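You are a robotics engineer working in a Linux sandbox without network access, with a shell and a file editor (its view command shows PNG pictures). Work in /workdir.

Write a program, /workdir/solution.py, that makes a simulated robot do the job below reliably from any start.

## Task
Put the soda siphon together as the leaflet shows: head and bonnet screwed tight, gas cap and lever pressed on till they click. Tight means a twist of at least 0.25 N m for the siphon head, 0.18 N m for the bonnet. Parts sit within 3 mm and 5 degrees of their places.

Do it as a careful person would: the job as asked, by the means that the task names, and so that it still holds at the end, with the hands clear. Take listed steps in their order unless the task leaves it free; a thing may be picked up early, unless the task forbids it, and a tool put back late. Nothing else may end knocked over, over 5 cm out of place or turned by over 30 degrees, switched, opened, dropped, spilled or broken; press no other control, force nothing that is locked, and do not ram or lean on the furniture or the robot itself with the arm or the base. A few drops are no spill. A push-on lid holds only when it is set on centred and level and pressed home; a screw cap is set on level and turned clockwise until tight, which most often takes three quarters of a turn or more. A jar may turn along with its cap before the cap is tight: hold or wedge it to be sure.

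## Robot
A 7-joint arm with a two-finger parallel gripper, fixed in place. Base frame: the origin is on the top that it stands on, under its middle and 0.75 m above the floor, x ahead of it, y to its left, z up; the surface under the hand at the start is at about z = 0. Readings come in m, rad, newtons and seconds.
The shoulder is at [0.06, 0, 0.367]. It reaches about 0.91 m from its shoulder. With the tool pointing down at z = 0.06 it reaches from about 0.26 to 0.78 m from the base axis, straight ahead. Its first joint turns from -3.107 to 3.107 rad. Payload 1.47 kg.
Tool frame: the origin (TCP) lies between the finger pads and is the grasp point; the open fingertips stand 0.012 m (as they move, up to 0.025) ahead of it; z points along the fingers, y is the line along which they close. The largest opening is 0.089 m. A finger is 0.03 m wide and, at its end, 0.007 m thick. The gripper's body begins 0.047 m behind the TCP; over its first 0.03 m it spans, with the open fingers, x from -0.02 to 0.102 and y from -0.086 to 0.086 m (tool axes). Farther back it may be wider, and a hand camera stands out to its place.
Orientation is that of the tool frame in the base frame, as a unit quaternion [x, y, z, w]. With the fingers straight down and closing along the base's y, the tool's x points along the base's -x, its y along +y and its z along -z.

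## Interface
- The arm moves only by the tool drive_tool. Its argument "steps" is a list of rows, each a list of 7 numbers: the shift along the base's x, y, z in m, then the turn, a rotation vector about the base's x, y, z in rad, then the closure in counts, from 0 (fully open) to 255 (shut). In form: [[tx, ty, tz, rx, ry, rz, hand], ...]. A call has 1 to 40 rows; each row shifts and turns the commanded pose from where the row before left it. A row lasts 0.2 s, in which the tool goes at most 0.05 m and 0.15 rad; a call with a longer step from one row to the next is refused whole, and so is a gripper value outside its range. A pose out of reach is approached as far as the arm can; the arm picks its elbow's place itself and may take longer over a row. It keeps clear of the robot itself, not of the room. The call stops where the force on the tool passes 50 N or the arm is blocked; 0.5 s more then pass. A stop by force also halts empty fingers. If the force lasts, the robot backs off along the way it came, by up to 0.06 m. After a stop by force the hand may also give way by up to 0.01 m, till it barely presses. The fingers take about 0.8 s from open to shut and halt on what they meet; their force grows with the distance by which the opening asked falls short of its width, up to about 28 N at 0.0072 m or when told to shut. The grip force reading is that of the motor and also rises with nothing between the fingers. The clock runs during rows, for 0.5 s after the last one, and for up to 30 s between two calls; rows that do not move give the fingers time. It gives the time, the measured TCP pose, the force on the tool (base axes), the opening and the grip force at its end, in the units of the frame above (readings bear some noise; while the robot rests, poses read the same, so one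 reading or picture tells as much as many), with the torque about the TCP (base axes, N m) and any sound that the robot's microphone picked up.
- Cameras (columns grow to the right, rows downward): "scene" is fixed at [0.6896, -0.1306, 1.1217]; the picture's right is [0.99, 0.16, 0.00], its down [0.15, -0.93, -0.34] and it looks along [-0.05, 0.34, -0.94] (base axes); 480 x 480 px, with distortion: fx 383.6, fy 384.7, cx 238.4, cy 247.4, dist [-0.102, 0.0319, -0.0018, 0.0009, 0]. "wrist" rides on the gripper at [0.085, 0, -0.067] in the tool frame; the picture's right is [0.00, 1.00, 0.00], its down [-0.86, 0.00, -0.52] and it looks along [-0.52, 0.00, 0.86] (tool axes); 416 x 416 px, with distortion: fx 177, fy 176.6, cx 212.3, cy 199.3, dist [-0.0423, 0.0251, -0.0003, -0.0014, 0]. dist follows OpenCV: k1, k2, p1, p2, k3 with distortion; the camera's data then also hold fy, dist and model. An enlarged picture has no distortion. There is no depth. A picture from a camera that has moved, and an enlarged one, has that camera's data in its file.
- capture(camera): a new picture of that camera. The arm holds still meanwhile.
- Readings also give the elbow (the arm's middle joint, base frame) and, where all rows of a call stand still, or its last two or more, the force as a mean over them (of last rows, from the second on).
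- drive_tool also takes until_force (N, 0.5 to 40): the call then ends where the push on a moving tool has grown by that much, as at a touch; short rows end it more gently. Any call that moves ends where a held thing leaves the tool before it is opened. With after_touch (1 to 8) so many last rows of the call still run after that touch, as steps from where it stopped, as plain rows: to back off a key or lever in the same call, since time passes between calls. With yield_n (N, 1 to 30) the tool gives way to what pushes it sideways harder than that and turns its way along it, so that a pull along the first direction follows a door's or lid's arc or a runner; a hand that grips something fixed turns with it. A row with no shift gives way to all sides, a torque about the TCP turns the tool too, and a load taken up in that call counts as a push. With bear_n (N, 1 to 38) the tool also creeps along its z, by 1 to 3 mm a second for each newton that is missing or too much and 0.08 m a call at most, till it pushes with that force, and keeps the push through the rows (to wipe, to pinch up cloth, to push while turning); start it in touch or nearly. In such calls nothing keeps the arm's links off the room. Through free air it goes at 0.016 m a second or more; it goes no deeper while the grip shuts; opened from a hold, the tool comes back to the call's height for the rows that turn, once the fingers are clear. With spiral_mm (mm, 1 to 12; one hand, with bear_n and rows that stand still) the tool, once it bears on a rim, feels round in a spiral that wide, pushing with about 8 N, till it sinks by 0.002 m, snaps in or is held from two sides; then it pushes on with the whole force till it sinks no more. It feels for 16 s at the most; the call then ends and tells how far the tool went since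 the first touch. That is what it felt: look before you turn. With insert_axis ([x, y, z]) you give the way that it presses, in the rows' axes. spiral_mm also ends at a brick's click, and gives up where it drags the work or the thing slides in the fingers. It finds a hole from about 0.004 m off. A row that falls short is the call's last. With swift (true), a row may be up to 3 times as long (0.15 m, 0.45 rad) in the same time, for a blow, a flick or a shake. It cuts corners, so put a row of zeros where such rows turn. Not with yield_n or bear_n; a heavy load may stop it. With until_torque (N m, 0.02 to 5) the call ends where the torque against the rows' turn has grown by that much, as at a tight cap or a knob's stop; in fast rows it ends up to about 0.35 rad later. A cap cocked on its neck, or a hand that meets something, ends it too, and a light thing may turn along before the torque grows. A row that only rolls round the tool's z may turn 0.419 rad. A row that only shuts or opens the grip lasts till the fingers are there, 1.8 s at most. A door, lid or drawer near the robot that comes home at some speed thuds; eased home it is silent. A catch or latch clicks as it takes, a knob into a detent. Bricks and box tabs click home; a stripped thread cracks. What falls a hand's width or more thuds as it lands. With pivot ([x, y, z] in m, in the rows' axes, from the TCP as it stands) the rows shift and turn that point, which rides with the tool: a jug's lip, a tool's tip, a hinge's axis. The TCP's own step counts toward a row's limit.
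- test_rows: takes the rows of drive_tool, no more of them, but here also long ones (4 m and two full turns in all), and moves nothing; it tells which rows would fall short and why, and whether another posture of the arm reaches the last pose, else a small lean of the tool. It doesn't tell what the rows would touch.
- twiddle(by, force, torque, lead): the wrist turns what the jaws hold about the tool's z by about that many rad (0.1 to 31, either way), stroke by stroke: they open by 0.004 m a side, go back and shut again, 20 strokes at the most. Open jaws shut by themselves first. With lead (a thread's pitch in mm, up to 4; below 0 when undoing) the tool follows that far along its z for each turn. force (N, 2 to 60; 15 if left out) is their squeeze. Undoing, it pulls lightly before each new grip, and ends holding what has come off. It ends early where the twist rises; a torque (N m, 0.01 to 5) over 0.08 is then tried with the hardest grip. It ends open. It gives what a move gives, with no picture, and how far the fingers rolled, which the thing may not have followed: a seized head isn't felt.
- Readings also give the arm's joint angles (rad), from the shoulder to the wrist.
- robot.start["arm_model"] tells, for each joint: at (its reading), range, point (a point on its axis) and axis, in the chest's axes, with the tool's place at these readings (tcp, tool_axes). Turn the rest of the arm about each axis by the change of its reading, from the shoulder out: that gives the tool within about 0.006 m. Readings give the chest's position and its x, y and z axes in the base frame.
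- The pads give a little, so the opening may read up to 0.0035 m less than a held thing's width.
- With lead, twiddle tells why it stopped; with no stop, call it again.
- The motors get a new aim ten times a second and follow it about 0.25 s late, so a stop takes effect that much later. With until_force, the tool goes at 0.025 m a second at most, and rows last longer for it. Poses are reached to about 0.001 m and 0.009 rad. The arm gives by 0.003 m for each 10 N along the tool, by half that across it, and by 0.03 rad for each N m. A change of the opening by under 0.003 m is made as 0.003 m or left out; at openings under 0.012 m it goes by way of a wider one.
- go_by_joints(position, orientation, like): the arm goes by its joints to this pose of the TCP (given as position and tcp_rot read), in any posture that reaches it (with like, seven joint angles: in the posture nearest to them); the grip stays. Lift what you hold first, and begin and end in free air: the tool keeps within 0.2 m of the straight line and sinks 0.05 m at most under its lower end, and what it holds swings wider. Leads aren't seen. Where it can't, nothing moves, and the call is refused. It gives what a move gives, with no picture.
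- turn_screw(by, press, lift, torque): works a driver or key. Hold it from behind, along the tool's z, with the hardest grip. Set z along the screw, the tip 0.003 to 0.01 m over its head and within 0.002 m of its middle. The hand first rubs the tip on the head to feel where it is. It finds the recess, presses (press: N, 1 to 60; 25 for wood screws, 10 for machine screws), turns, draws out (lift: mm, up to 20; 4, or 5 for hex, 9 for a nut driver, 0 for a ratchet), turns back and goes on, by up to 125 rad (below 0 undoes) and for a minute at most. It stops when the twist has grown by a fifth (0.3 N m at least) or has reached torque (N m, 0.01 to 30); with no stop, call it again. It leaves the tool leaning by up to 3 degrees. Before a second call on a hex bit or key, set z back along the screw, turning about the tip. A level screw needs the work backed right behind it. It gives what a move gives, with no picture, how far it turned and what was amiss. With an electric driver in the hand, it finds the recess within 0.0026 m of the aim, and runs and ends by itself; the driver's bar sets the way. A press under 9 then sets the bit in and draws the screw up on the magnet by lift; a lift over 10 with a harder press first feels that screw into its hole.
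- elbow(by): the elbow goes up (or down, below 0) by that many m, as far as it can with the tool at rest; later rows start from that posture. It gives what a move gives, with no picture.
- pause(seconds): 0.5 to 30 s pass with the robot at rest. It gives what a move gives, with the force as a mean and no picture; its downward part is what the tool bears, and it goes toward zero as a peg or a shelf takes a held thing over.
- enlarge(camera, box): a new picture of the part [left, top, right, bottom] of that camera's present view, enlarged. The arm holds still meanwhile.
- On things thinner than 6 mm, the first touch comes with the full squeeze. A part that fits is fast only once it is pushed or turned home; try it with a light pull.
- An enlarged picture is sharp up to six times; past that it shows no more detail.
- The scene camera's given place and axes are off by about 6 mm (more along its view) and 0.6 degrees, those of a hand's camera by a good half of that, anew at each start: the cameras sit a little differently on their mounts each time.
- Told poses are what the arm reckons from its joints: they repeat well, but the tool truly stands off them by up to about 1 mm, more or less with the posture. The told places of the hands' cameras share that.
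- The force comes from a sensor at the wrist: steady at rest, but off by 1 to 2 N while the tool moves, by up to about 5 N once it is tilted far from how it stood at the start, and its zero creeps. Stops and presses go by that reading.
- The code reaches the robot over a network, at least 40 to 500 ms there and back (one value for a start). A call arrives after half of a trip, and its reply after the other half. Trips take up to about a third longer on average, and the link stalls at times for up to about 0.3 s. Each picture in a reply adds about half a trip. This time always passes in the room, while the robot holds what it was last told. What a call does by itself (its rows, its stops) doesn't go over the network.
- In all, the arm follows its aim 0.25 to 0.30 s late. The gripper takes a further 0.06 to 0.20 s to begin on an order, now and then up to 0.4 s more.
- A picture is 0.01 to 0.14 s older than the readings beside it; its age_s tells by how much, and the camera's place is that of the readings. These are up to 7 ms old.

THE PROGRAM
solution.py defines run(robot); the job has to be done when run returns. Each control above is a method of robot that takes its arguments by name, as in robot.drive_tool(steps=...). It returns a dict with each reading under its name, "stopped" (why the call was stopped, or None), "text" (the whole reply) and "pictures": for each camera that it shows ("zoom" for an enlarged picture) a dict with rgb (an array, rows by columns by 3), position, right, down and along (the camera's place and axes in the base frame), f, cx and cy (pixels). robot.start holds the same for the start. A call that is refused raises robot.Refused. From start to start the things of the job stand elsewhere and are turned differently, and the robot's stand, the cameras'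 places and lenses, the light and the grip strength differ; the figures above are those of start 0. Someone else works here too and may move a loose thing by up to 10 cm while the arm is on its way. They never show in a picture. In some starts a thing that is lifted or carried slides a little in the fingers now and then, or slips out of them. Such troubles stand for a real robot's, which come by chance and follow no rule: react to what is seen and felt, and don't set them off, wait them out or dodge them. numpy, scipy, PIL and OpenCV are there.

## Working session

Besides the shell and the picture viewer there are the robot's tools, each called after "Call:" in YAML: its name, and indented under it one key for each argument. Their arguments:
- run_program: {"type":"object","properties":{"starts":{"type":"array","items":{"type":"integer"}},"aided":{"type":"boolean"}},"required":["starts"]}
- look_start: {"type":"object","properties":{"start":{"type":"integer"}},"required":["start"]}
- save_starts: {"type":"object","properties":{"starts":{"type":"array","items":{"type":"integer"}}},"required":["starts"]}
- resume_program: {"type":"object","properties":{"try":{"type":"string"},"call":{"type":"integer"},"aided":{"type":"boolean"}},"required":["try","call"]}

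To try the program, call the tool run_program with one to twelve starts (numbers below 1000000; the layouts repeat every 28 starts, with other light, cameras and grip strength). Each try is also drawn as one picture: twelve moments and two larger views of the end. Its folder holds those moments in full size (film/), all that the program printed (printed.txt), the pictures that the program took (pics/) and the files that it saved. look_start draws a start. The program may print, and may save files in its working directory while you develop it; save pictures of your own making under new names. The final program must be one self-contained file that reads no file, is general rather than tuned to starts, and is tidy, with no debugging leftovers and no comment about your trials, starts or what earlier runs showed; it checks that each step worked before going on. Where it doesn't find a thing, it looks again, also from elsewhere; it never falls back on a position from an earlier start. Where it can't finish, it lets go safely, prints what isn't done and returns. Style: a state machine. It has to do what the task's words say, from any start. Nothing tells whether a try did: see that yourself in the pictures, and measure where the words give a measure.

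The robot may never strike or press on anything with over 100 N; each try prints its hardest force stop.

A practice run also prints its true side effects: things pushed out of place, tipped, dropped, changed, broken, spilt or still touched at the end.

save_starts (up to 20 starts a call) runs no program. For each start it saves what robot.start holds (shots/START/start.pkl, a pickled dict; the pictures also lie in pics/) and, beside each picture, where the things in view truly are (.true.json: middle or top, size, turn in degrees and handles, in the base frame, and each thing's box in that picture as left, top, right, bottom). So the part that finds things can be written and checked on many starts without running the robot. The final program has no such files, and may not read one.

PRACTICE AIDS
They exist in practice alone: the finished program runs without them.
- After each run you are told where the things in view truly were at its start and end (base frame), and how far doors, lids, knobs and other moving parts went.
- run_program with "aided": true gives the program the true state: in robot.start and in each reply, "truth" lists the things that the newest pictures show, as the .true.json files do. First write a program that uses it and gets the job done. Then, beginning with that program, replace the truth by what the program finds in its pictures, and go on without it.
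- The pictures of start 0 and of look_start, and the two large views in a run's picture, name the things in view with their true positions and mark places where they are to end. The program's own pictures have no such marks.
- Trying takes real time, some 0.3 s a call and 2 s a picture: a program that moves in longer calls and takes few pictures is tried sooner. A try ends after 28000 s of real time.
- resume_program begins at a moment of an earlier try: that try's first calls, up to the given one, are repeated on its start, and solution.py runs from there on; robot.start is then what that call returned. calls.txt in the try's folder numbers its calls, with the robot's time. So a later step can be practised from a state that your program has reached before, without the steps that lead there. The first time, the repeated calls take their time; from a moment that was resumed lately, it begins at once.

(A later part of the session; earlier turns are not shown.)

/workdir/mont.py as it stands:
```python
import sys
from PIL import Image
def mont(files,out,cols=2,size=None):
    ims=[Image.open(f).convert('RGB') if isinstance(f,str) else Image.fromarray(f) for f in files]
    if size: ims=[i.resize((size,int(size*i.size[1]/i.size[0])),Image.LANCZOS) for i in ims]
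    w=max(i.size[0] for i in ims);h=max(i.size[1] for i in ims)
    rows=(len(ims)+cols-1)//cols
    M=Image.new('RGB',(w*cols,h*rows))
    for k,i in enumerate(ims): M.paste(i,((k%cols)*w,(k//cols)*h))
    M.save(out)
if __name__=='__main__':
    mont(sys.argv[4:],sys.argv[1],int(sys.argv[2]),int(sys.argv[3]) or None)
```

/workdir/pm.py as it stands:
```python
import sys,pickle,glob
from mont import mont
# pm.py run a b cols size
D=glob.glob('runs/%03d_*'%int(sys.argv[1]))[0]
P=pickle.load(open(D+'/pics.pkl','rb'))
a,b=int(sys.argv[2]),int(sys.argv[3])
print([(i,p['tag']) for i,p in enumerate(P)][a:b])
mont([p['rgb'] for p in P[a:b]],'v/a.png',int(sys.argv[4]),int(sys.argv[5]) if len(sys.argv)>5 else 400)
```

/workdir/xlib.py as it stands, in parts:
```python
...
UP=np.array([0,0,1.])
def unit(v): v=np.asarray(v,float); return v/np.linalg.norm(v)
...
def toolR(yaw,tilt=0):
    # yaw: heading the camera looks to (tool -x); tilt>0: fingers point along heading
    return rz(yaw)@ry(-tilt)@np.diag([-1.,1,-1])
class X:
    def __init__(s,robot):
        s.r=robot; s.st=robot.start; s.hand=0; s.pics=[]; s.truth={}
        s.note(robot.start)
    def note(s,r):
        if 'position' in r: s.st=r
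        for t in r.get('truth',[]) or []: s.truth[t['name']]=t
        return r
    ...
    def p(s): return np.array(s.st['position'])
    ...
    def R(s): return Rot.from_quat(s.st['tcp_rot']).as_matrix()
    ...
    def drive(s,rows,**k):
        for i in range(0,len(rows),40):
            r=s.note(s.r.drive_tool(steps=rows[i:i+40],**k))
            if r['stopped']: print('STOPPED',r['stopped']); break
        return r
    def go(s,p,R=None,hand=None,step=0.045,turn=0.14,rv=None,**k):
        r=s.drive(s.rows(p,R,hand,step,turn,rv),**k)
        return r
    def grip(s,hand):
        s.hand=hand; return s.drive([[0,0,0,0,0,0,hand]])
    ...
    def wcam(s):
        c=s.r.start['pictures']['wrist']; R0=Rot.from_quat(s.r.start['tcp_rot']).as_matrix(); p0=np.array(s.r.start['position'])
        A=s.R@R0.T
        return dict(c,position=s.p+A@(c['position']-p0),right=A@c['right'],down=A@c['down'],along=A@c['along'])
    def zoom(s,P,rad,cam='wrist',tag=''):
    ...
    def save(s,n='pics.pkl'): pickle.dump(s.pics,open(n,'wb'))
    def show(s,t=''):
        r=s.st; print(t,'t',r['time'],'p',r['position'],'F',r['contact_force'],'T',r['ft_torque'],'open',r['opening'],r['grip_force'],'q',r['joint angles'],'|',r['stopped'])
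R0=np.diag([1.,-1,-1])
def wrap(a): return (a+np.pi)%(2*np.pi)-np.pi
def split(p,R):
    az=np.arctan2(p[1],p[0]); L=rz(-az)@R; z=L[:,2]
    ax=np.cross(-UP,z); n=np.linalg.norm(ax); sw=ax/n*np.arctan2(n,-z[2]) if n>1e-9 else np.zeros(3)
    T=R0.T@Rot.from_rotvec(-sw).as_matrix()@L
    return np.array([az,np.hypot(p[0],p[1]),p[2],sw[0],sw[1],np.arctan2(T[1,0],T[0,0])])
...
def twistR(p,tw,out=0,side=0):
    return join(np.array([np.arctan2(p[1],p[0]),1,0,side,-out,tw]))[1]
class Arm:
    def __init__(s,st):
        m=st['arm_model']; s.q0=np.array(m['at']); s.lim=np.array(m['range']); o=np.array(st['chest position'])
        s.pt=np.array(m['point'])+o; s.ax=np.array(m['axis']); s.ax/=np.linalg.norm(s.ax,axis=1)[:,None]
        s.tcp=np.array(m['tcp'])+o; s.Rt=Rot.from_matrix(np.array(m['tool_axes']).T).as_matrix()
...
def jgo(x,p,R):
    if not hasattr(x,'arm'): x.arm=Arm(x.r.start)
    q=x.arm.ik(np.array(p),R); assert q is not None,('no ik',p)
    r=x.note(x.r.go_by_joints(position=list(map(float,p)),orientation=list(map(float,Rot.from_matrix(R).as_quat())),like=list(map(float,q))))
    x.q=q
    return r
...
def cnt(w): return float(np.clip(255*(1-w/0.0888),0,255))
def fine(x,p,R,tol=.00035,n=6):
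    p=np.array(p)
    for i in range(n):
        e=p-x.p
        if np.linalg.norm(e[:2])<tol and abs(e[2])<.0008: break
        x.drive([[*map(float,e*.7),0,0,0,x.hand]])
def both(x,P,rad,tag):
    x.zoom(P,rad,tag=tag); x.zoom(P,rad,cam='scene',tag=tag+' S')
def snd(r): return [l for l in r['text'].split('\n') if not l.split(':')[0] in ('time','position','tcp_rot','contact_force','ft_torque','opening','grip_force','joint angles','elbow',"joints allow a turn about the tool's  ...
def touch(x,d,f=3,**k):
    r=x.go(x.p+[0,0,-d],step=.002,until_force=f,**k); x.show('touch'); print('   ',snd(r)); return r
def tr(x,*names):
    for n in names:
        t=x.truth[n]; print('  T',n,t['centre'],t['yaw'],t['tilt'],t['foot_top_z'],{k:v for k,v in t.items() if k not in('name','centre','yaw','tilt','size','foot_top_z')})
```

View /workdir/v/a.png

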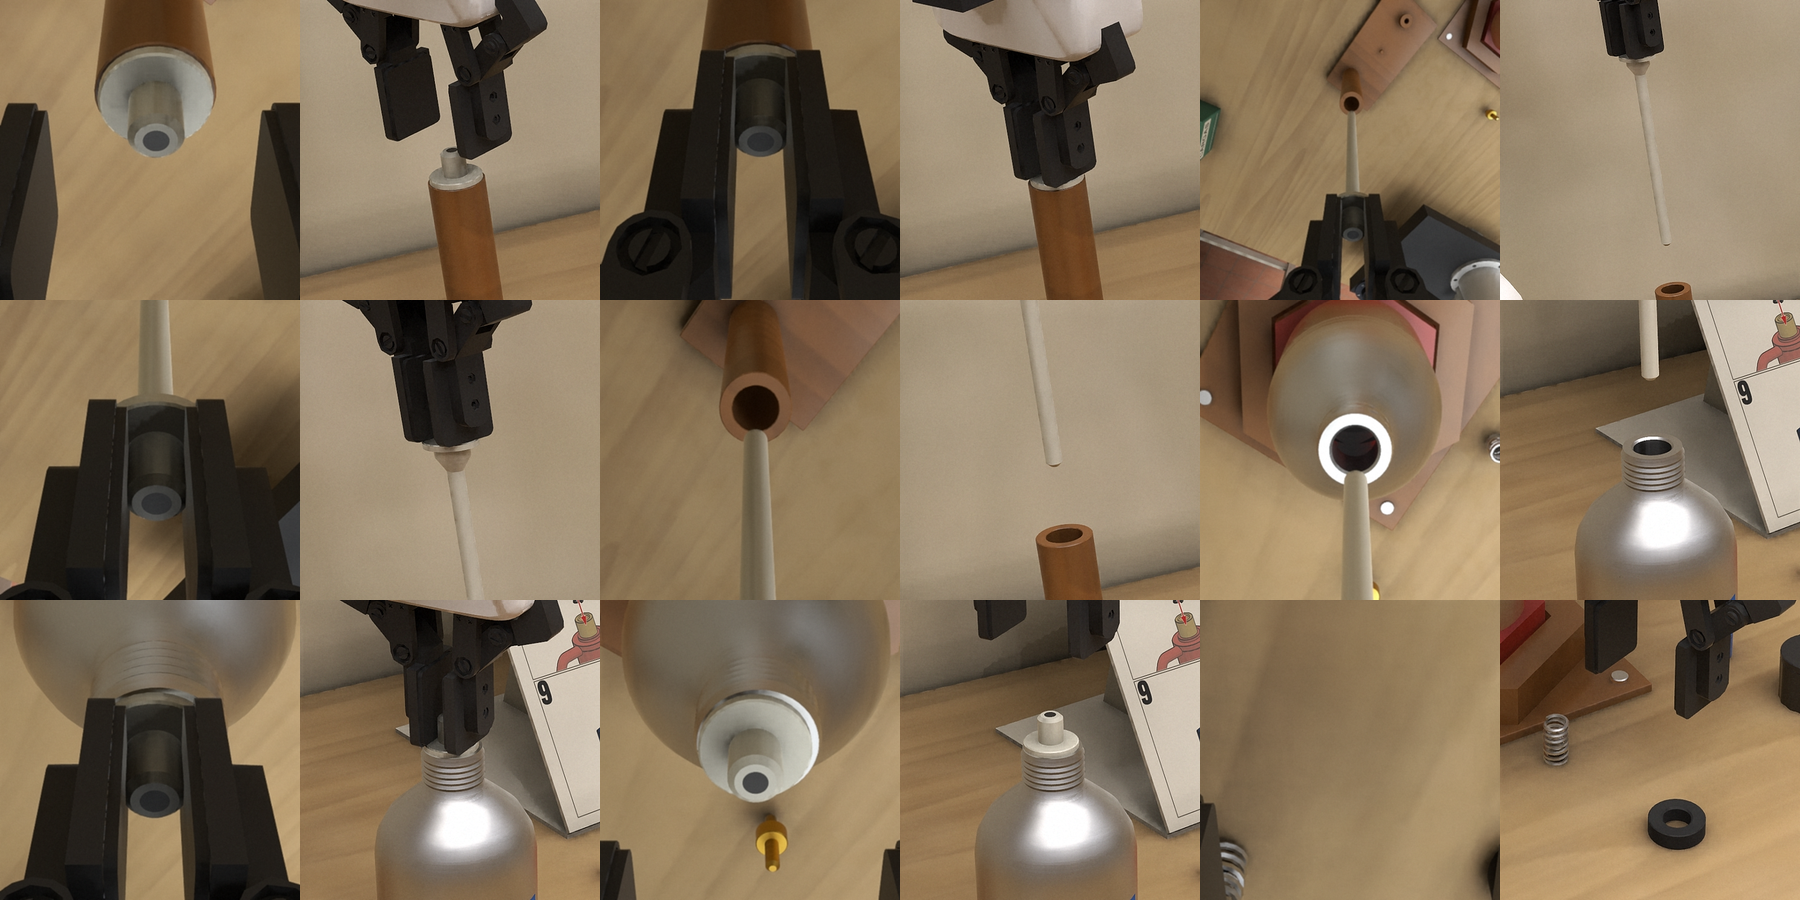

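```bash
cd /workdir; grep -v STOPPED runs/006_start3/printed.txt | head -4 | cut -c1-40
python3 - <<'E'
import re
s=open('xlib.py').read()
s=s.replace("s.r=robot; s.st=robot.start; s.hand=0; s.pics=[]; s.truth={}","s.r=robot; s.s0=robot.start if start is None else pickle.load(open(f'/workdir/shots/{start}/start.pkl','rb')); s.st=robot.start; s.hand=hand; s.pics=[]; s.truth={}")
s=s.replace("def __init__(s,robot):","def __init__(s,robot,start=None,hand=0):").replace("s.r.start","s.s0").replace("x.r.start","x.s0")
s=s.replace("if r['stopped']: print('STOPPED',r['stopped']); break","if r['stopped']: break")
s=s.replace("'|',r['stopped'])","'|',(r['stopped'] or '')[:70])").replace(",'q',r['joint angles']",",'q7',r['joint angles'][6]")
s=s.replace("print('   ',snd(r)); return r","return r")
s=s.replace("    def show(s,t=''):\n","    def show(s,t=''):\n        e=[l for l in snd(s.st) if not l.startswith('stopped in row')]\n        if e: print('   >>',e)\n")
open('xlib.py','w').write(s)
E
cat > e5.py <<'E'
def run(robot):
    x=X(robot,3,cnt(.045)); x.note(robot.pause(seconds=.5))
    B=np.array([.45,.2955,.171])
    P=np.array([.477,.125,.004]); R=twistR(P,0); x.go(P+[0,0,.06],R); fine(x,P+[0,0,.06],R); x.zoom(P,.03,tag='seal')
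    x.go([*P[:2],.0275]); x.grip(cnt(.0245)); x.show('grip'); x.go([*P[:2],.26]); both(x,x.p-[0,0,.02],.03,'seal held'); tr(x,'neck seal'); x.show()
    x.go(B+[0,0,.06]); fine(x,B+[0,0,.048],R); both(x,B+[0,0,.015],.03,'over'); touch(x,.03); x.zoom(B,.03,'scene'); tr(x,'neck seal','riser tube')
    x.grip(cnt(.04)); x.go(x.p+[0,0,.05]); both(x,B,.03,'done'); tr(x,'neck seal','riser tube')
    x.go([*x.p[:2],.28])
    P=np.array([.643,.377,.02]); R=twistR(P,0); jgo(x,[*P[:2],.2],R); x.go([*P[:2],.09],hand=0); both(x,P,.06,'head'); tr(x,'siphon head')
    x.save()
E
cat xlib.py e5.py > solution.py
```

```text
0.0888 0.0888 0.0126 [-0.3, -0.1, 0.6] s
0.07 0.07 0.0189 [-0.1, -0.2, 0.7] stopp
0.05 0.05 0.0232 [0.6, -0.3, 0.8] stoppe
0.03 0.03 0.0252 [0.1, -0.2, -0.1] stopp
```

Call:
resume_program:
  try: "006_start3"
  call: 65
  aided: true

```text
start 3: the program ran to its end; ended at 130 s after 34 calls; force stops 0; side effects: none; picture: runs/007_start3/film.png
truly, at the start (base frame, m): riser tube middle [0.256, 0.459, 0.101], turned -6.0 degrees; neck seal middle [0.499, 0.179, 0.004], turned 87.0 degrees; valve spring middle [0.456, 0.197, 0.011], turned 117.0 degrees; valve pin middle [0.335, 0.212, 0.021], turned -62.0 degrees; siphon head middle [0.643, 0.377, 0.02], turned 133.0 degrees; bonnet middle [0.589, 0.176, 0.014], turned 131.0 degrees; gas cap middle [0.57, 0.231, 0.008], turned 82.0 degrees; soda lever middle [0.735, 0.252, 0.02], turned 65.0 degrees; siphon bottle middle [0.45, 0.295, 0.088], turned 0.0 degrees; peg board middle [0.309, 0.439, 0.084], turned -6.0 degrees
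truly, at the end (base frame, m): riser tube middle [0.451, 0.295, 0.104], turned -7.0 degrees; neck seal middle [0.45, 0.295, 0.178], turned 92.0 degrees; valve spring middle [0.456, 0.197, 0.011], turned 117.0 degrees; valve pin middle [0.335, 0.212, 0.021], turned -62.0 degrees; siphon head middle [0.643, 0.377, 0.02], turned 133.0 degrees; bonnet middle [0.589, 0.176, 0.014], turned 131.0 degrees; gas cap middle [0.57, 0.231, 0.008], turned 82.0 degrees; soda lever middle [0.735, 0.252, 0.02], turned 65.0 degrees; siphon bottle middle [0.45, 0.295, 0.088], turned 0.0 degrees; leaflet middle [0.8, 0.579, 0.133], turned 8.0 degrees; peg board middle [0.309, 0.438, 0.084], turned -5.0 degrees
   >> ['mean force: [0.01, -0.03, -0.28]']
grip t 106.5 p [0.4759, 0.125, 0.0267] F [0.0, 0.0, -0.1] T [0.01, 0.0, 0.0] open 0.0252 1.0 q7 0.024 | 
  T neck seal [0.479, 0.125, 0.238] 94.0 0 [0.234, 0.242] {}
 t 108.5 p [0.477, 0.1244, 0.2607] F [0.3, 0.1, -0.5] T [-0.01, 0.03, 0.01] open 0.0252 0.7 q7 0.028 | 
touch t 120.5 p [0.4505, 0.2952, 0.2046] F [0.2, -0.2, -0.4] T [0.03, 0.03, 0.0] open 0.0252 1.7 q7 0.429 | stopped in row 10: the force on the tool changed by as much as was ask
  T neck seal [0.451, 0.295, 0.181] 92.0 3 [0.176, 0.186] {}
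  T riser tube [0.451, 0.295, 0.104] -7.0 0 [0.021, 0.187] {}
  T neck seal [0.45, 0.295, 0.178] 92.0 0 [0.174, 0.182] {}
  T riser tube [0.451, 0.295, 0.104] -7.0 0 [0.021, 0.187] {}
  T siphon head [0.643, 0.377, 0.02] 133.0 90 [-0.012, 0.052] {}
```

```bash
cd /workdir; D=$(ls -d runs/* | tail -1); echo $D; tail -3 $D/calls.txt; python3 pm.py 7 0 18 5 300
```

```text
runs/007_start3
97 129.1 s drive_tool
98 129.4 s enlarge
99 129.8 s enlarge
[(0, 'seal'), (1, 'seal held'), (2, 'seal held S'), (3, 'over'), (4, 'over S'), (5, ''), (6, 'done'), (7, 'done S'), (8, 'head'), (9, 'head S')]
```

View /workdir/v/a.png

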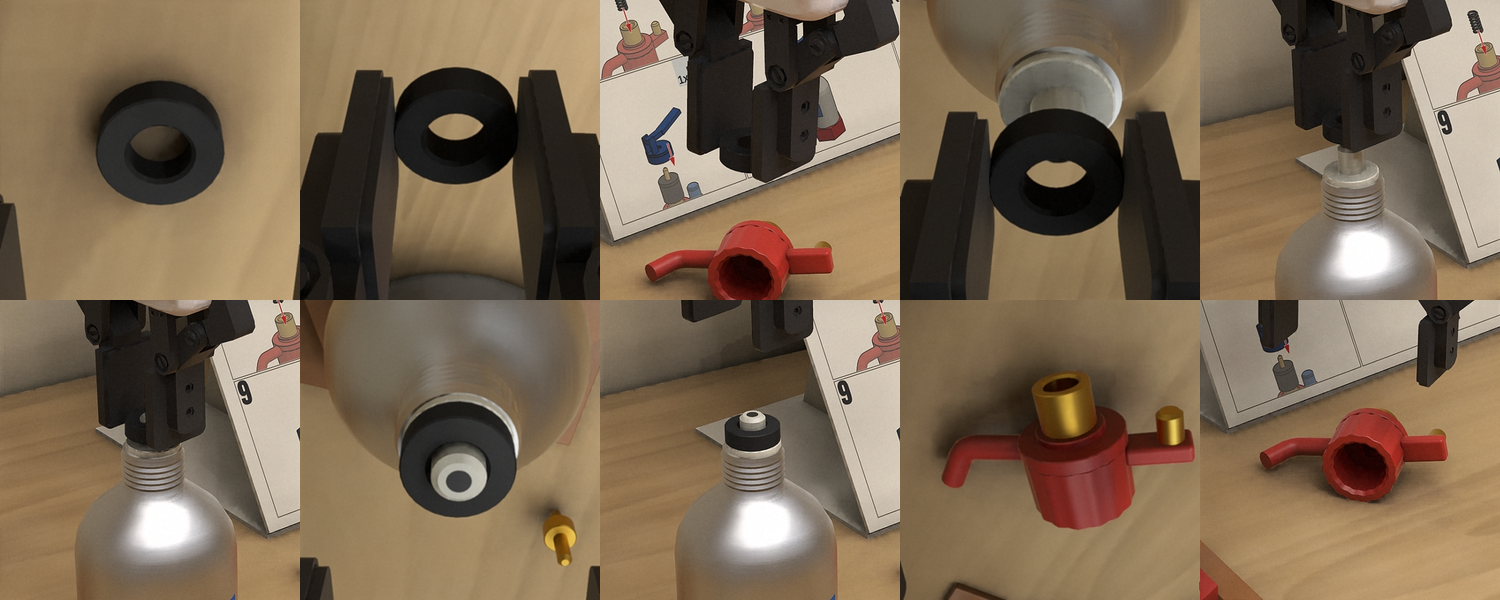

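```bash
cd /workdir
cat > geo.py <<'E'
import numpy as np, cv2, pickle, glob
from scipy.spatial.transform import Rotation as Rot
from scipy.optimize import least_squares
from mont import mont
np.set_printoptions(precision=2,suppress=True,linewidth=150)
def rz(a): return Rot.from_rotvec([0,0,a]).as_matrix()
def rod(a,b,ra,rb=None,n=32):
    a=np.array(a,float);b=np.array(b,float);d=(b-a)/np.linalg.norm(b-a)
    u=np.cross([0,1,0],d);u/=np.linalg.norm(u);v=np.cross(d,u);t=np.arange(n)*2*np.pi/n
    c=np.cos(t)[:,None]*u+np.sin(t)[:,None]*v
    return np.r_[a+ra*c,b+(ra if rb is None else rb)*c]
def drum(z0,z1,r,r1=None,x=0): return rod([x,0,z0],[x,0,z1],r,r1)
def bar(a,b,hw,ht,y=0):
    a=np.array([a[0],y,a[1]],float);b=np.array([b[0],y,b[1]],float);d=(b-a)/np.linalg.norm(b-a);u=np.cross([0,1,0],d)
    return np.array([e+i*ht*u+[0,j*hw,0] for e in(a,b) for i in(-1,1) for j in(-1,1)])
def load(run):
    return pickle.load(open(glob.glob('runs/%03d_*'%run)[0]+'/pics.pkl','rb'))
def proj(v,X,d=None):
    M=np.array([v['right'],v['down'],v['along']]);c=(X-v['position'])@M.T
    if d is not None: c=Rot.from_rotvec(d[3:]).apply(c-d[:3])
    return c[:,:2]/c[:,2:]*v['f']+[v['cx'],v['cy']]
def contour(pieces,v,d):
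    H,W=v['rgb'].shape[:2];m=np.zeros((H,W),np.uint8);out=[]
    P=[proj(v,p,d) for p in pieces];I=[cv2.convexHull(p.astype(np.float32),returnPoints=False).ravel() for p in P]
    for p,i in zip(P,I): cv2.fillConvexPoly(m,np.round(p[i]*16).astype(np.int32),1,shift=4)
    off=0
    for p,i in zip(P,I):
        j=np.roll(i,-1);e=p[j]-p[i];L=np.linalg.norm(e,axis=1);c=np.r_[0,np.cumsum(L)]
        s=np.arange(0.5,c[-1],3.);k=np.searchsorted(c,s)-1;t=(s-c[k])/L[k]
        x=p[i[k]]+e[k]*t[:,None];n=e[k][:,::-1]*[1,-1]/L[k][:,None]
        o=np.round(x+2.5*n).astype(int);ok=(o>3).all(1)&(o<W-3).all(1);ok[ok]=m[o[ok,1],o[ok,0]]==0
        out.append(np.c_[i[k]+off,j[k]+off,t,x,n][ok]);off+=len(p)
    return np.concatenate(out)
def edges(v,x,n,L):
    s=np.arange(-L,L+.1,.5);g=(x[:,None]+n[:,None]*s[:,None]).astype(np.float32)
    im=cv2.GaussianBlur(v['rgb'].astype(np.float32),(0,0),.8)
    c=cv2.remap(im,g[...,0],g[...,1],cv2.INTER_LINEAR,borderMode=cv2.BORDER_REPLICATE)
    c=np.log(c+25);D=c[:,4:]-c[:,:-4];m=D.mean(2,keepdims=True)
    E=np.sqrt(((D-m)**2).sum(2)+v.get('lw',.3)*m[...,0]**2)*np.exp(-.5*(s[2:-2]/L)**2)
    return s[2:-2][E.argmax(1)],E.max(1)
def fitshape(fn,p0,free,groups,Ls=(14,14,10,8,6,4,4),out='v/a.png',size=330,cols=5,prior=3.):
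    # groups: list of (views, R0, t0, posefree mask)
    keys=list(free);ng=len(groups)
    cams={}
    for g in groups:
        for v in g[0]: cams.setdefault(v['cam'],len(cams))
    z=np.zeros(len(keys)+6*ng+6*len(cams))
    def un(z):
        p=dict(p0);p.update({k:p0[k]+z[i] for i,k in enumerate(keys)});S=fn(p);res=[]
        for gi,g in enumerate(groups):
            w=z[len(keys)+6*gi:][:6]*g[3];R=Rot.from_rotvec(w[3:]/50).as_matrix()@g[1]
            Wd=[s@R.T/1000+g[2]+w[:3]/1000 for s in S]
            for v in g[0]:
                d=z[len(keys)+6*ng+6*cams[v['cam']]:][:6]*[.001,.001,.001,.002,.002,.002];res.append((v,Wd,d))
        return p,res
    for L in Ls:
        obs=[]
        for v,Wd,d in un(z)[1]:
            c=contour(Wd,v,d);o,E=edges(v,c[:,3:5],c[:,5:7],L);k=E>.06;c=c[k];obs.append((c,c[:,3:5]+c[:,5:7]*o[k,None]))
        def f(z):
            r=[]
            for (v,Wd,d),(c,m) in zip(un(z)[1],obs):
                V=np.concatenate(Wd);X=V[c[:,0].astype(int)]*(1-c[:,2:3])+V[c[:,1].astype(int)]*c[:,2:3]
                r.append(((proj(v,X,d)-m)*c[:,5:7]).sum(1))
            return np.concatenate(r+[z/prior])
        s=least_squares(f,z,loss='soft_l1' if L>6 else 'cauchy',f_scale=1.,max_nfev=12);z=s.x
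    p,res=un(z);print({k:round(float(p[k]),1) for k in keys});print('pose',z[len(keys):][:6*ng].reshape(-1,6));print('cam',z[len(keys)+6*ng:].reshape(-1,6),'mad',np.median(np.abs(s.fun)))
    ims=[]
    for v,Wd,d in res:
        im=v['rgb'].copy()
        for w in Wd:
            cv2.polylines(im,[np.round(cv2.convexHull(proj(v,w,d).astype(np.float32))*16).astype(np.int32)],True,(0,255,0),1,cv2.LINE_AA,4)
        ims.append(im)
    mont(ims,out,cols,size)
    return p
def views(run,idx):
    P=load(run);return [dict(P[i],cam=(run,P[i]['rgb'].shape[0])) for i in idx]
E
cat > g1.py <<'E'
from geo import *
def head(p):
    return [drum(0,p['h1'],p['r1']),drum(p['h1'],p['h2'],p['r2']),drum(p['h2'],p['h3'],p['r3']),drum(p['h3'],p['h4'],p['r4']),
      bar((15,p['az']),(p['ax'],p['az']),p['aw'],p['at']),drum(p['az'],p['sz'],p['sr'],x=p['sx']),
      rod([-15,0,p['p0']],[-p['p1x'],0,p['p1z']],p['pr']),rod([-p['p1x'],0,p['p1z']],[-p['p2x'],0,p['p2z']],p['pr'])]
p0=dict(h1=29,r1=20,h2=33,r2=20,h3=36,r3=12.5,h4=54,r4=10.5,az=22,ax=45,aw=6,at=3.5,sz=38,sr=4.5,sx=36,p0=25,p1x=48,p1z=25,pr=4.5,p2x=61,p2z=11)
a=np.radians(-46);ax=np.array([np.cos(a),np.sin(a),0])
import sys
sg=float(sys.argv[1]);sx=float(sys.argv[2]);ax=ax*sg
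X=np.cross([0,0,1],ax)*sx;R=np.array([X,np.cross(ax,X),ax]).T
t=np.array([.473,-.002,.02])-R@[-.010,0,.027]
fitshape(head,p0,[k for k in p0 if k not in('h1','h2','r2','h3','r3')],[(views(4,[1,2,3,4]),R,t,np.ones(6))],cols=4,size=416,Ls=(20,20,14,10,8,6,4,4) if len(sys.argv)<4 else (2,))
E
python3 g1.py -1 1 x
```

```text
{'r1': 19.7, 'h4': 54.3, 'r4': 10.6, 'az': 22.0, 'ax': 45.0, 'aw': 6.0, 'at': 3.5, 'sz': 38.0, 'sr': 4.7, 'sx': 35.9, 'p0': 24.4, 'p1x': 48.1, 'p1z': 25.0, 'pr': 4.6, 'p2x': 60.7, 'p2z': 10.7}
pose [[ 0.09  0.03 -0.05 -0.33 -0.41  0.3 ]]
cam [[-0.21 -0.15 -0.19 -0.33 -0.66 -0.39]] mad 0.29974950957625807
```

View /workdir/v/a.png

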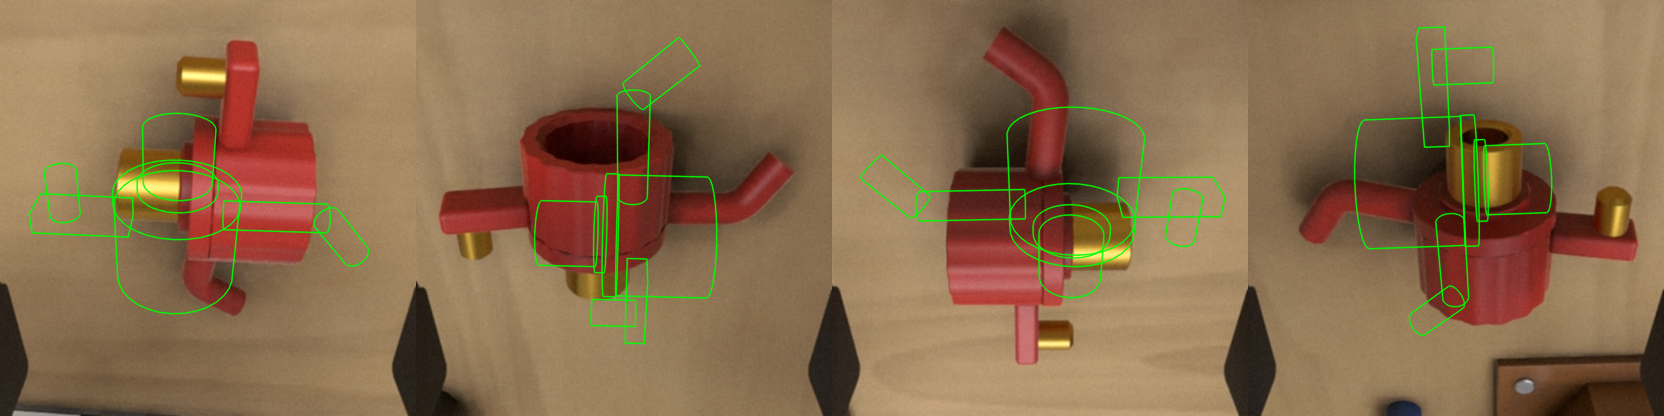

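```bash
cd /workdir; sed -i 's/a=np.radians(-46)/a=np.radians(-46+90)/' g1.py; python3 g1.py 1 -1; cp v/a.png v/b.png; python3 g1.py -1 -1; python3 mont.py v/c.png 1 1200 v/b.png v/a.png
```

```text
{'r1': 31.6, 'h4': 68.8, 'r4': 8.7, 'az': 26.1, 'ax': 45.1, 'aw': -2.0, 'at': 6.4, 'sz': 46.7, 'sr': 4.3, 'sx': 49.8, 'p0': 26.2, 'p1x': 55.9, 'p1z': 33.5, 'pr': 4.4, 'p2x': 73.0, 'p2z': 19.2}
pose [[-4.59 -1.7  -0.16 13.27 -3.86 -1.07]]
cam [[ -1.25  33.32 -47.02 -76.47  -0.24 -43.33]] mad 1.1348542796868584
{'r1': 21.6, 'h4': 53.1, 'r4': 10.4, 'az': 21.5, 'ax': 45.2, 'aw': 6.2, 'at': 3.3, 'sz': 36.4, 'sr': 4.6, 'sx': 37.9, 'p0': 25.8, 'p1x': 47.3, 'p1z': 28.8, 'pr': 5.1, 'p2x': 59.3, 'p2z': 12.5}
pose [[ 0.93 -1.71 49.65  6.66  6.95 -0.46]]
cam [[ -0.01  24.15 -40.21   1.25   0.44  -1.35]] mad 0.5006025954715768
```

View /workdir/v/c.png

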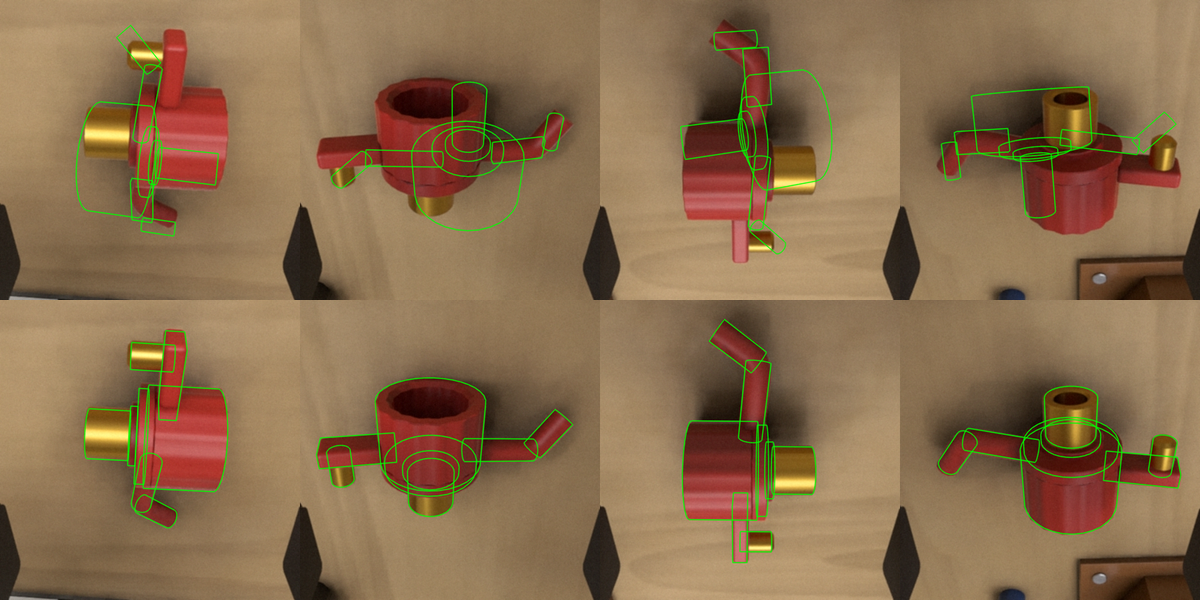

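```bash
cd /workdir
cat >> xlib.py <<'E'
def headpose(t):
    a=np.radians(t['yaw']-90); ax=np.array([np.cos(a),np.sin(a),0]); Xd=-np.cross(UP,ax)*np.cos(.19)+UP*np.sin(.19)
    R=np.array([Xd,np.cross(ax,Xd),ax]).T
    return R,np.array(t['centre'])-R@[-.01,0,.027]
def frame(z,xh):
    z=unit(z); xx=unit(np.array(xh)-z*np.dot(xh,z)); return np.array([xx,np.cross(z,xx),z]).T
E
cat > e6.py <<'E'
def run(robot):
    x=X(robot,3,0); x.note(robot.pause(seconds=.5)); x.zoom([.643,.377,.02],.06,'scene')
    H,o=headpose(x.truth['siphon head']); ax=H[:,2]
    R=frame(-UP,ax); p=o+ax*.0525; p[2]=.034
    x.go([*p[:2],.08],R,hand=cnt(.04)); fine(x,[*p[:2],.08],R); x.go(p); x.grip(255); x.show('grip'); x.go([*p[:2],.12]); both(x,x.p-ax*.02,.06,'held'); x.show(); tr(x,'siphon head')
    x.go([.62,.2,.12]); q=np.array([.52,.02,.12]); ax=-unit([*q[:2],0]); ax=rz(.35)@ax; R=frame(-UP,ax)
    jgo(x,q,R); x.go([*q[:2],.045]); touch(x,.02); x.grip(cnt(.04)); x.go(q); x.zoom([*q[:2],.02],.08,'scene'); tr(x,'siphon head')
    H,o=headpose(x.truth['siphon head']); ax=H[:,2]; th=np.radians(55)
    z=-ax*np.sin(th)-UP*np.cos(th); R=frame(z,UP)
    tip=o+ax*.0425+R[:,0]*.006; p=tip-z*.0255
    jgo(x,p-z*.06+[0,0,.03],R); x.go(p-z*.04,R); x.zoom(o+ax*.03,.06,tag='pre'); x.go(p,R,step=.01,until_force=5); x.show('at'); x.grip(255); x.show('grip'); both(x,o+ax*.03,.06,'held')
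    x.go(p+[0,0,.08]); x.show(); x.zoom(x.p,.08,'scene'); tr(x,'siphon head')
    Q=Rot.from_rotvec(np.cross(ax,UP)*np.pi/2).as_matrix(); R2=Q@R; o2=np.array([.5,.02,0.]); p2=o2+Q@(p-o)
    x.go(p2+[0,0,.06],R2); x.show(); x.zoom(x.p,.08,'scene'); tr(x,'siphon head'); print(p2)
    x.go(p2+[0,0,.01],R2); touch(x,.02); both(x,o2+[0,0,.03],.06,'down'); x.grip(cnt(.04)); x.go(x.p-R2[:,2]*.05); x.zoom(o2+[0,0,.03],.06,'scene'); tr(x,'siphon head')
    x.save()
E
cat xlib.py e6.py > solution.py
```

```text
(no output)
```

Call:
resume_program:
  try: "007_start3"
  call: 97
  aided: true

```text
start 3: the program ran to its end; ended at 183 s after 39 calls; force stops 0; side effects: none; picture: runs/008_start3/film.png
truly, at the start (base frame, m): riser tube middle [0.256, 0.459, 0.101], turned -6.0 degrees; neck seal middle [0.499, 0.179, 0.004], turned 87.0 degrees; valve spring middle [0.456, 0.197, 0.011], turned 117.0 degrees; valve pin middle [0.335, 0.212, 0.021], turned -62.0 degrees; siphon head middle [0.643, 0.377, 0.02], turned 133.0 degrees; bonnet middle [0.589, 0.176, 0.014], turned 131.0 degrees; gas cap middle [0.57, 0.231, 0.008], turned 82.0 degrees; soda lever middle [0.735, 0.252, 0.02], turned 65.0 degrees; siphon bottle middle [0.45, 0.295, 0.088], turned 0.0 degrees; peg board middle [0.309, 0.439, 0.084], turned -6.0 degrees
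truly, at the end (base frame, m): riser tube middle [0.451, 0.295, 0.104], turned -7.0 degrees; neck seal middle [0.45, 0.295, 0.178], turned 92.0 degrees; valve spring middle [0.456, 0.197, 0.011], turned 117.0 degrees; valve pin middle [0.335, 0.212, 0.021], turned -62.0 degrees; siphon head middle [0.5, 0.01, 0.027], turned 8.0 degrees; bonnet middle [0.589, 0.176, 0.014], turned 131.0 degrees; gas cap middle [0.57, 0.231, 0.008], turned 82.0 degrees; siphon bottle middle [0.45, 0.295, 0.088], turned 0.0 degrees
   >> ['mean force: [0.21, -0.1, -0.16]']
grip t 141.5 p [0.6662, 0.3861, 0.0343] F [0.2, 0.0, -0.2] T [0.0, 0.03, 0.0] open 0.0272 27.6 q7 -0.18 | 
 t 142.8 p [0.6705, 0.3888, 0.1201] F [0.3, -0.1, -0.7] T [0.01, 0.02, 0.0] open 0.0272 28.0 q7 -0.18 | 
  T siphon head [0.647, 0.38, 0.105] 133.0 90 [0.073, 0.138] {}
touch t 153.9 p [0.5213, 0.0199, 0.034] F [-0.2, 0.0, 0.1] T [0.03, 0.03, 0.02] open 0.0272 28.3 q7 2.777 | stopped in row 8: the force on the tool changed by as much as was aske
  T siphon head [0.546, 0.02, 0.02] -68.0 90 [-0.012, 0.052] {}
at t 168.1 p [0.5125, 0.0179, 0.0413] F [0.3, 0.1, -0.4] T [-0.01, -0.02, 0.01] open 0.04 0.0 q7 -3.056 | 
   >> ['mean force: [-0.25, 0.33, 1.39]']
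grip t 169.5 p [0.5125, 0.0177, 0.0423] F [-0.2, 0.5, 2.3] T [0.01, -0.07, 0.01] open 0.0216 27.8 q7 -3.056 | 
 t 171.4 p [0.5105, 0.0156, 0.1207] F [0.3, 0.4, -0.9] T [-0.03, 0.03, -0.03] open 0.0216 28.3 q7 -2.911 | 
  T siphon head [0.546, 0.019, 0.098] -69.0 90 [0.064, 0.132] {}
 t 175.2 p [0.5187, 0.0282, 0.1193] F [0.3, -0.2, -1.2] T [0.01, 0.07, -0.02] open 0.0216 28.1 q7 -0.382 | 
  T siphon head [0.502, 0.011, 0.085] 10.0 2 [0.056, 0.114] {}
[0.5181 0.0273 0.0599]
touch t 179.1 p [0.5182, 0.0273, 0.062] F [-0.2, -0.3, 0.2] T [0.04, 0.08, 0.01] open 0.0216 28.2 q7 -0.38 | stopped in row 7: the force on the tool changed by as much as was aske
  T siphon head [0.5, 0.01, 0.027] 8.0 0 [0.0, 0.054] {}
```

```bash
cd /workdir; D=$(ls -d runs/* | tail -1); echo $D; tail -2 $D/calls.txt; python3 pm.py 8 1 13 6 280
```

```text
runs/008_start3
135 182.5 s drive_tool
136 182.7 s enlarge
[(1, 'held'), (2, 'held S'), (3, ''), (4, 'pre'), (5, 'held'), (6, 'held S'), (7, ''), (8, ''), (9, 'down'), (10, 'down S'), (11, '')]
```

View /workdir/v/a.png

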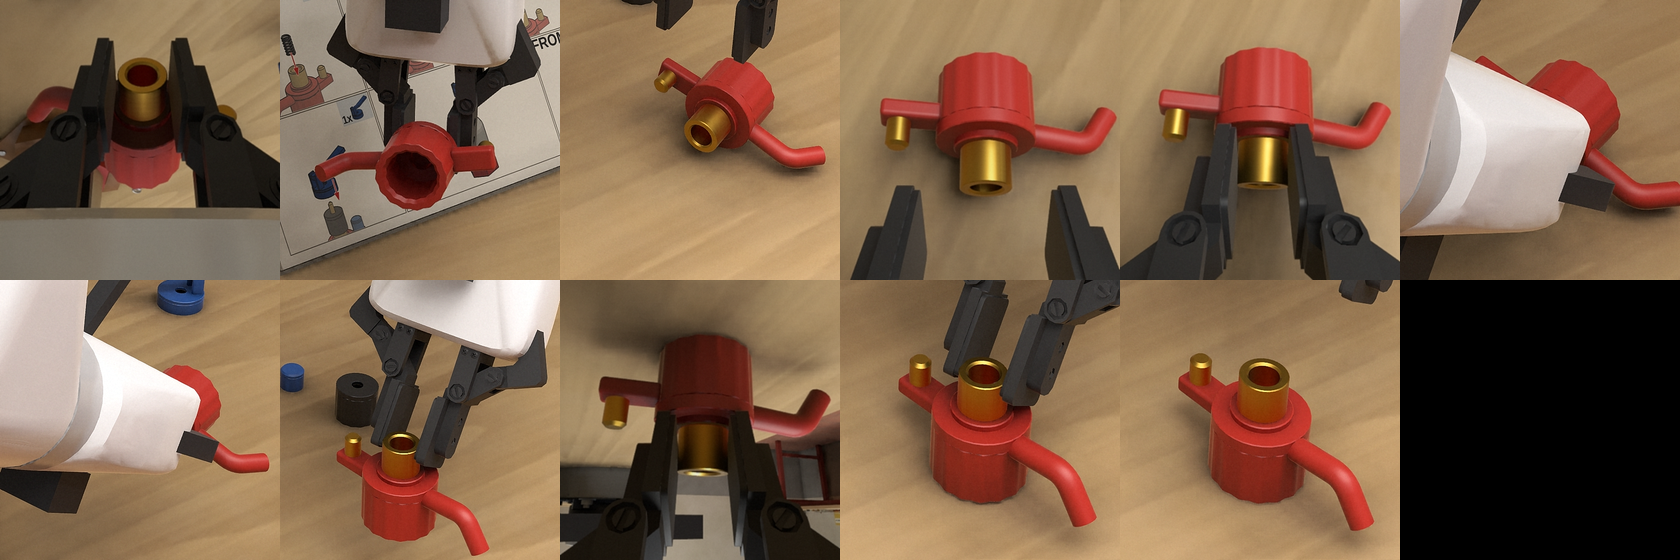

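```bash
cd /workdir
cat > e7.py <<'E'
def run(robot):
    x=X(robot,3,cnt(.04)); x.note(robot.pause(seconds=.5)); x.go(x.p+[0,0,.08]); x.zoom([.5,.02,.02],.06,'scene')
    t=x.truth['siphon head']; a=np.radians(t['yaw']+90); Xd=np.array([np.cos(a),np.sin(a),0]); o=np.array([*t['centre'][:2],0])+Xd*.010
    R=frame(-UP,Xd); 
    if split(o,R)[5]>0: R=frame(-UP,-Xd)
    jgo(x,o+[0,0,.12],R); x.grip(cnt(.065)); fine(x,o+[0,0,.085],R); x.zoom(o+[0,0,.03],.07,tag='pre'); x.go(o+[0,0,.036]); x.grip(255); x.show('grip')
    x.go(o+[0,0,.26]); both(x,x.p-[0,0,.01],.06,'held'); tr(x,'siphon head'); x.show()
    B=np.array([.45,.295,.171]); R=twistR(B,-2.6); jgo(x,B+[0,0,.09],R); x.zoom(B+[0,0,.02],.06,'scene'); 
    t=x.truth['siphon head']; a=np.radians(t['yaw']+90); o=np.array(t['centre'])+.01*np.array([np.cos(a),np.sin(a),0]); off=x.p-o; print(off)
    fine(x,B+[off[0],off[1],.058],R); both(x,B+[0,0,.02],.06,'over'); tr(x,'siphon head')
    touch(x,.04,4); x.zoom(B+[0,0,.02],.06,'scene'); tr(x,'siphon head','neck seal')
    x.drive([[0]*6+[255]]*3,bear_n=6); x.show('bear')
    for i in range(13):
        x.drive([[0,0,0,0,0,-.2,255]]*2,bear_n=6,until_torque=.35); x.show(i)
        if i%4==3: x.zoom(B+[0,0,.02],.06,'scene'); tr(x,'siphon head','siphon bottle')
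        if x.st['stopped']: break
    x.save()
E
cat xlib.py e7.py > solution.py
```

```text
(no output)
```

Call:
resume_program:
  try: "008_start3"
  call: 135
  aided: true

```text
start 3: the program ran to its end; ended at 232 s after 44 calls; force stops 0; side effects: sif head is still touched; picture: runs/009_start3/film.png
truly, at the start (base frame, m): riser tube middle [0.256, 0.459, 0.101], turned -6.0 degrees; neck seal middle [0.499, 0.179, 0.004], turned 87.0 degrees; valve spring middle [0.456, 0.197, 0.011], turned 117.0 degrees; valve pin middle [0.335, 0.212, 0.021], turned -62.0 degrees; siphon head middle [0.643, 0.377, 0.02], turned 133.0 degrees; bonnet middle [0.589, 0.176, 0.014], turned 131.0 degrees; gas cap middle [0.57, 0.231, 0.008], turned 82.0 degrees; soda lever middle [0.735, 0.252, 0.02], turned 65.0 degrees; siphon bottle middle [0.45, 0.295, 0.088], turned 0.0 degrees; peg board middle [0.309, 0.439, 0.084], turned -6.0 degrees
truly, at the end (base frame, m): valve spring middle [0.456, 0.197, 0.011], turned 117.0 degrees; valve pin middle [0.335, 0.212, 0.021], turned -62.0 degrees; siphon head middle [0.454, 0.304, 0.187], turned 159.0 degrees; bonnet middle [0.589, 0.176, 0.014], turned 131.0 degrees; gas cap middle [0.57, 0.231, 0.008], turned 82.0 degrees; soda lever middle [0.735, 0.252, 0.02], turned 65.0 degrees; siphon bottle middle [0.451, 0.296, 0.088], turned 0.0 degrees; peg board middle [0.309, 0.438, 0.084], turned -5.0 degrees
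79 | 
  T siphon head [0.5, 0.011, 0.251] 13.0 1 [0.224, 0.279] {}
 t 198.7 p [0.4978, 0.0203, 0.26] F [0.1, 0.0, -1.2] T [-0.01, 0.04, 0.01] open 0.0436 27.0 q7 -1.669 | 
[0.0006 0.0004 0.0093]
  T siphon head [0.46, 0.296, 0.22] 97.0 0 [0.192, 0.247] {}
touch t 212.8 p [0.4503, 0.2948, 0.1987] F [-0.4, -0.3, -0.2] T [-0.02, -0.03, 0.0] open 0.0436 27.5 q7 -2.51 | stopped in row 18: the force on the tool changed by as much as was ask
  T siphon head [0.459, 0.296, 0.19] 97.0 0 [0.162, 0.217] {}
  T neck seal [0.45, 0.295, 0.178] 92.0 0 [0.174, 0.182] {}
   >> ['mean force: [-2.25, -1.92, 5.61]']
bear t 214.7 p [0.4508, 0.295, 0.1988] F [-2.8, -2.3, 7.4] T [-0.14, 0.12, -0.01] open 0.0436 27.5 q7 -2.51 | 
0 t 215.9 p [0.4504, 0.2957, 0.1985] F [-2.8, -2.4, 6.0] T [-0.27, 0.18, 0.03] open 0.0436 26.9 q7 -2.121 | 
1 t 217.0 p [0.4503, 0.2957, 0.1982] F [-2.7, -0.8, 4.6] T [-0.27, 0.22, 0.06] open 0.0436 27.6 q7 -1.73 | 
2 t 218.2 p [0.4504, 0.2957, 0.198] F [-3.3, -1.4, 6.2] T [-0.23, 0.28, 0.04] open 0.0436 26.8 q7 -1.344 | 
3 t 219.5 p [0.4505, 0.2956, 0.1978] F [-1.4, -0.4, 4.9] T [-0.06, 0.03, 0.03] open 0.0436 27.5 q7 -0.962 | 
  T siphon head [0.451, 0.286, 0.189] 5.0 0 [0.162, 0.216] {}
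  T siphon bottle [0.45, 0.296, 0.088] -1.0 0 [0.005, 0.171] {}
4 t 221.0 p [0.4504, 0.2957, 0.1976] F [-1.6, -1.9, 4.1] T [-0.03, 0.07, 0.06] open 0.0436 27.0 q7 -0.567 | 
5 t 222.3 p [0.4503, 0.2956, 0.1974] F [-1.4, -1.4, 4.1] T [-0.05, 0.1, 0.06] open 0.0436 27.3 q7 -0.176 | 
6 t 223.4 p [0.4504, 0.2956, 0.1973] F [-1.7, -1.7, 4.1] T [-0.05, 0.06, 0.06] open 0.0436 26.7 q7 0.211 | 
7 t 224.7 p [0.4504, 0.2954, 0.197] F [-1.2, -0.9, 5.2] T [-0.03, 0.13, 0.05] open 0.0436 27.0 q7 0.6 | 
  T siphon head [0.441, 0.295, 0.188] -86.0 0 [0.161, 0.215] {}
  T siphon bottle [0.45, 0.296, 0.088] -1.0 0 [0.005, 0.171] {}
8 t 226.2 p [0.4505, 0.2955, 0.1969] F [-1.9, -1.3, 4.1] T [-0.08, 0.05, 0.06] open 0.0436 27.2 q7 0.99 | 
9 t 227.5 p [0.4505, 0.2954, 0.1967] F [-1.9, -1.4, 5.5] T [-0.07, 0.09, 0.05] open 0.0436 26.7 q7 1.372 | 
10 t 228.6 p [0.4505, 0.2953, 0.1965] F [-0.9, -0.2, 3.0] T [-0.03, 0.03, 0.06] open 0.0436 26.9 q7 1.768 | 
11 t 229.8 p [0.4506, 0.2955, 0.1962] F [-2.5, -2.2, 6.1] T [-0.07, 0.1, 0.05] open 0.0436 27.7 q7 2.149 | 
  T siphon head [0.45, 0.305, 0.187] -178.0 0 [0.16, 0.214] {}
  T siphon bottle [0.45, 0.296, 0.088] 0.0 0 [0.005, 0.171] {}
12 t 231.4 p [0.4507, 0.2955, 0.1961] F [-2.6, -2.1, 6.4] T [-0.07, 0.08, 0.05] open 0.0436 27.2 q7 2.531 |
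```

```bash
cd /workdir; D=$(ls -d runs/* | tail -1); echo $D; tail -2 $D/calls.txt; head -14 $D/printed.txt; python3 pm.py 9 1 13 5 280
```

```text
runs/009_start3
178 230.0 s enlarge
179 231.4 s drive_tool
   >> ['mean force: [0.35, 0.01, -0.13]']
grip t 196.9 p [0.4984, 0.0195, 0.0357] F [0.3, -0.1, -0.2] T [0.02, 0.07, 0.01] open 0.044 28.5 q7 -1.679 | 
  T siphon head [0.5, 0.011, 0.251] 13.0 1 [0.224, 0.279] {}
 t 198.7 p [0.4978, 0.0203, 0.26] F [0.1, 0.0, -1.2] T [-0.01, 0.04, 0.01] open 0.0436 27.0 q7 -1.669 | 
[0.0006 0.0004 0.0093]
  T siphon head [0.46, 0.296, 0.22] 97.0 0 [0.192, 0.247] {}
touch t 212.8 p [0.4503, 0.2948, 0.1987] F [-0.4, -0.3, -0.2] T [-0.02, -0.03, 0.0] open 0.0436 27.5 q7 -2.51 | stopped in row 18: the force on the tool changed by as much as was ask
  T siphon head [0.459, 0.296, 0.19] 97.0 0 [0.162, 0.217] {}
  T neck seal [0.45, 0.295, 0.178] 92.0 0 [0.174, 0.182] {}
   >> ['mean force: [-2.25, -1.92, 5.61]']
bear t 214.7 p [0.4508, 0.295, 0.1988] F [-2.8, -2.3, 7.4] T [-0.14, 0.12, -0.01] open 0.0436 27.5 q7 -2.51 | 
0 t 215.9 p [0.4504, 0.2957, 0.1985] F [-2.8, -2.4, 6.0] T [-0.27, 0.18, 0.03] open 0.0436 26.9 q7 -2.121 | 
1 t 217.0 p [0.4503, 0.2957, 0.1982] F [-2.7, -0.8, 4.6] T [-0.27, 0.22, 0.06] open 0.0436 27.6 q7 -1.73 | 
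2 t 218.2 p [0.4504, 0.2957, 0.198] F [-3.3, -1.4, 6.2] T [-0.23, 0.28, 0.04] open 0.0436 26.8 q7 -1.344 | 
[(1, 'pre'), (2, 'held'), (3, 'held S'), (4, ''), (5, 'over'), (6, 'over S'), (7, ''), (8, ''), (9, ''), (10, '')]
```

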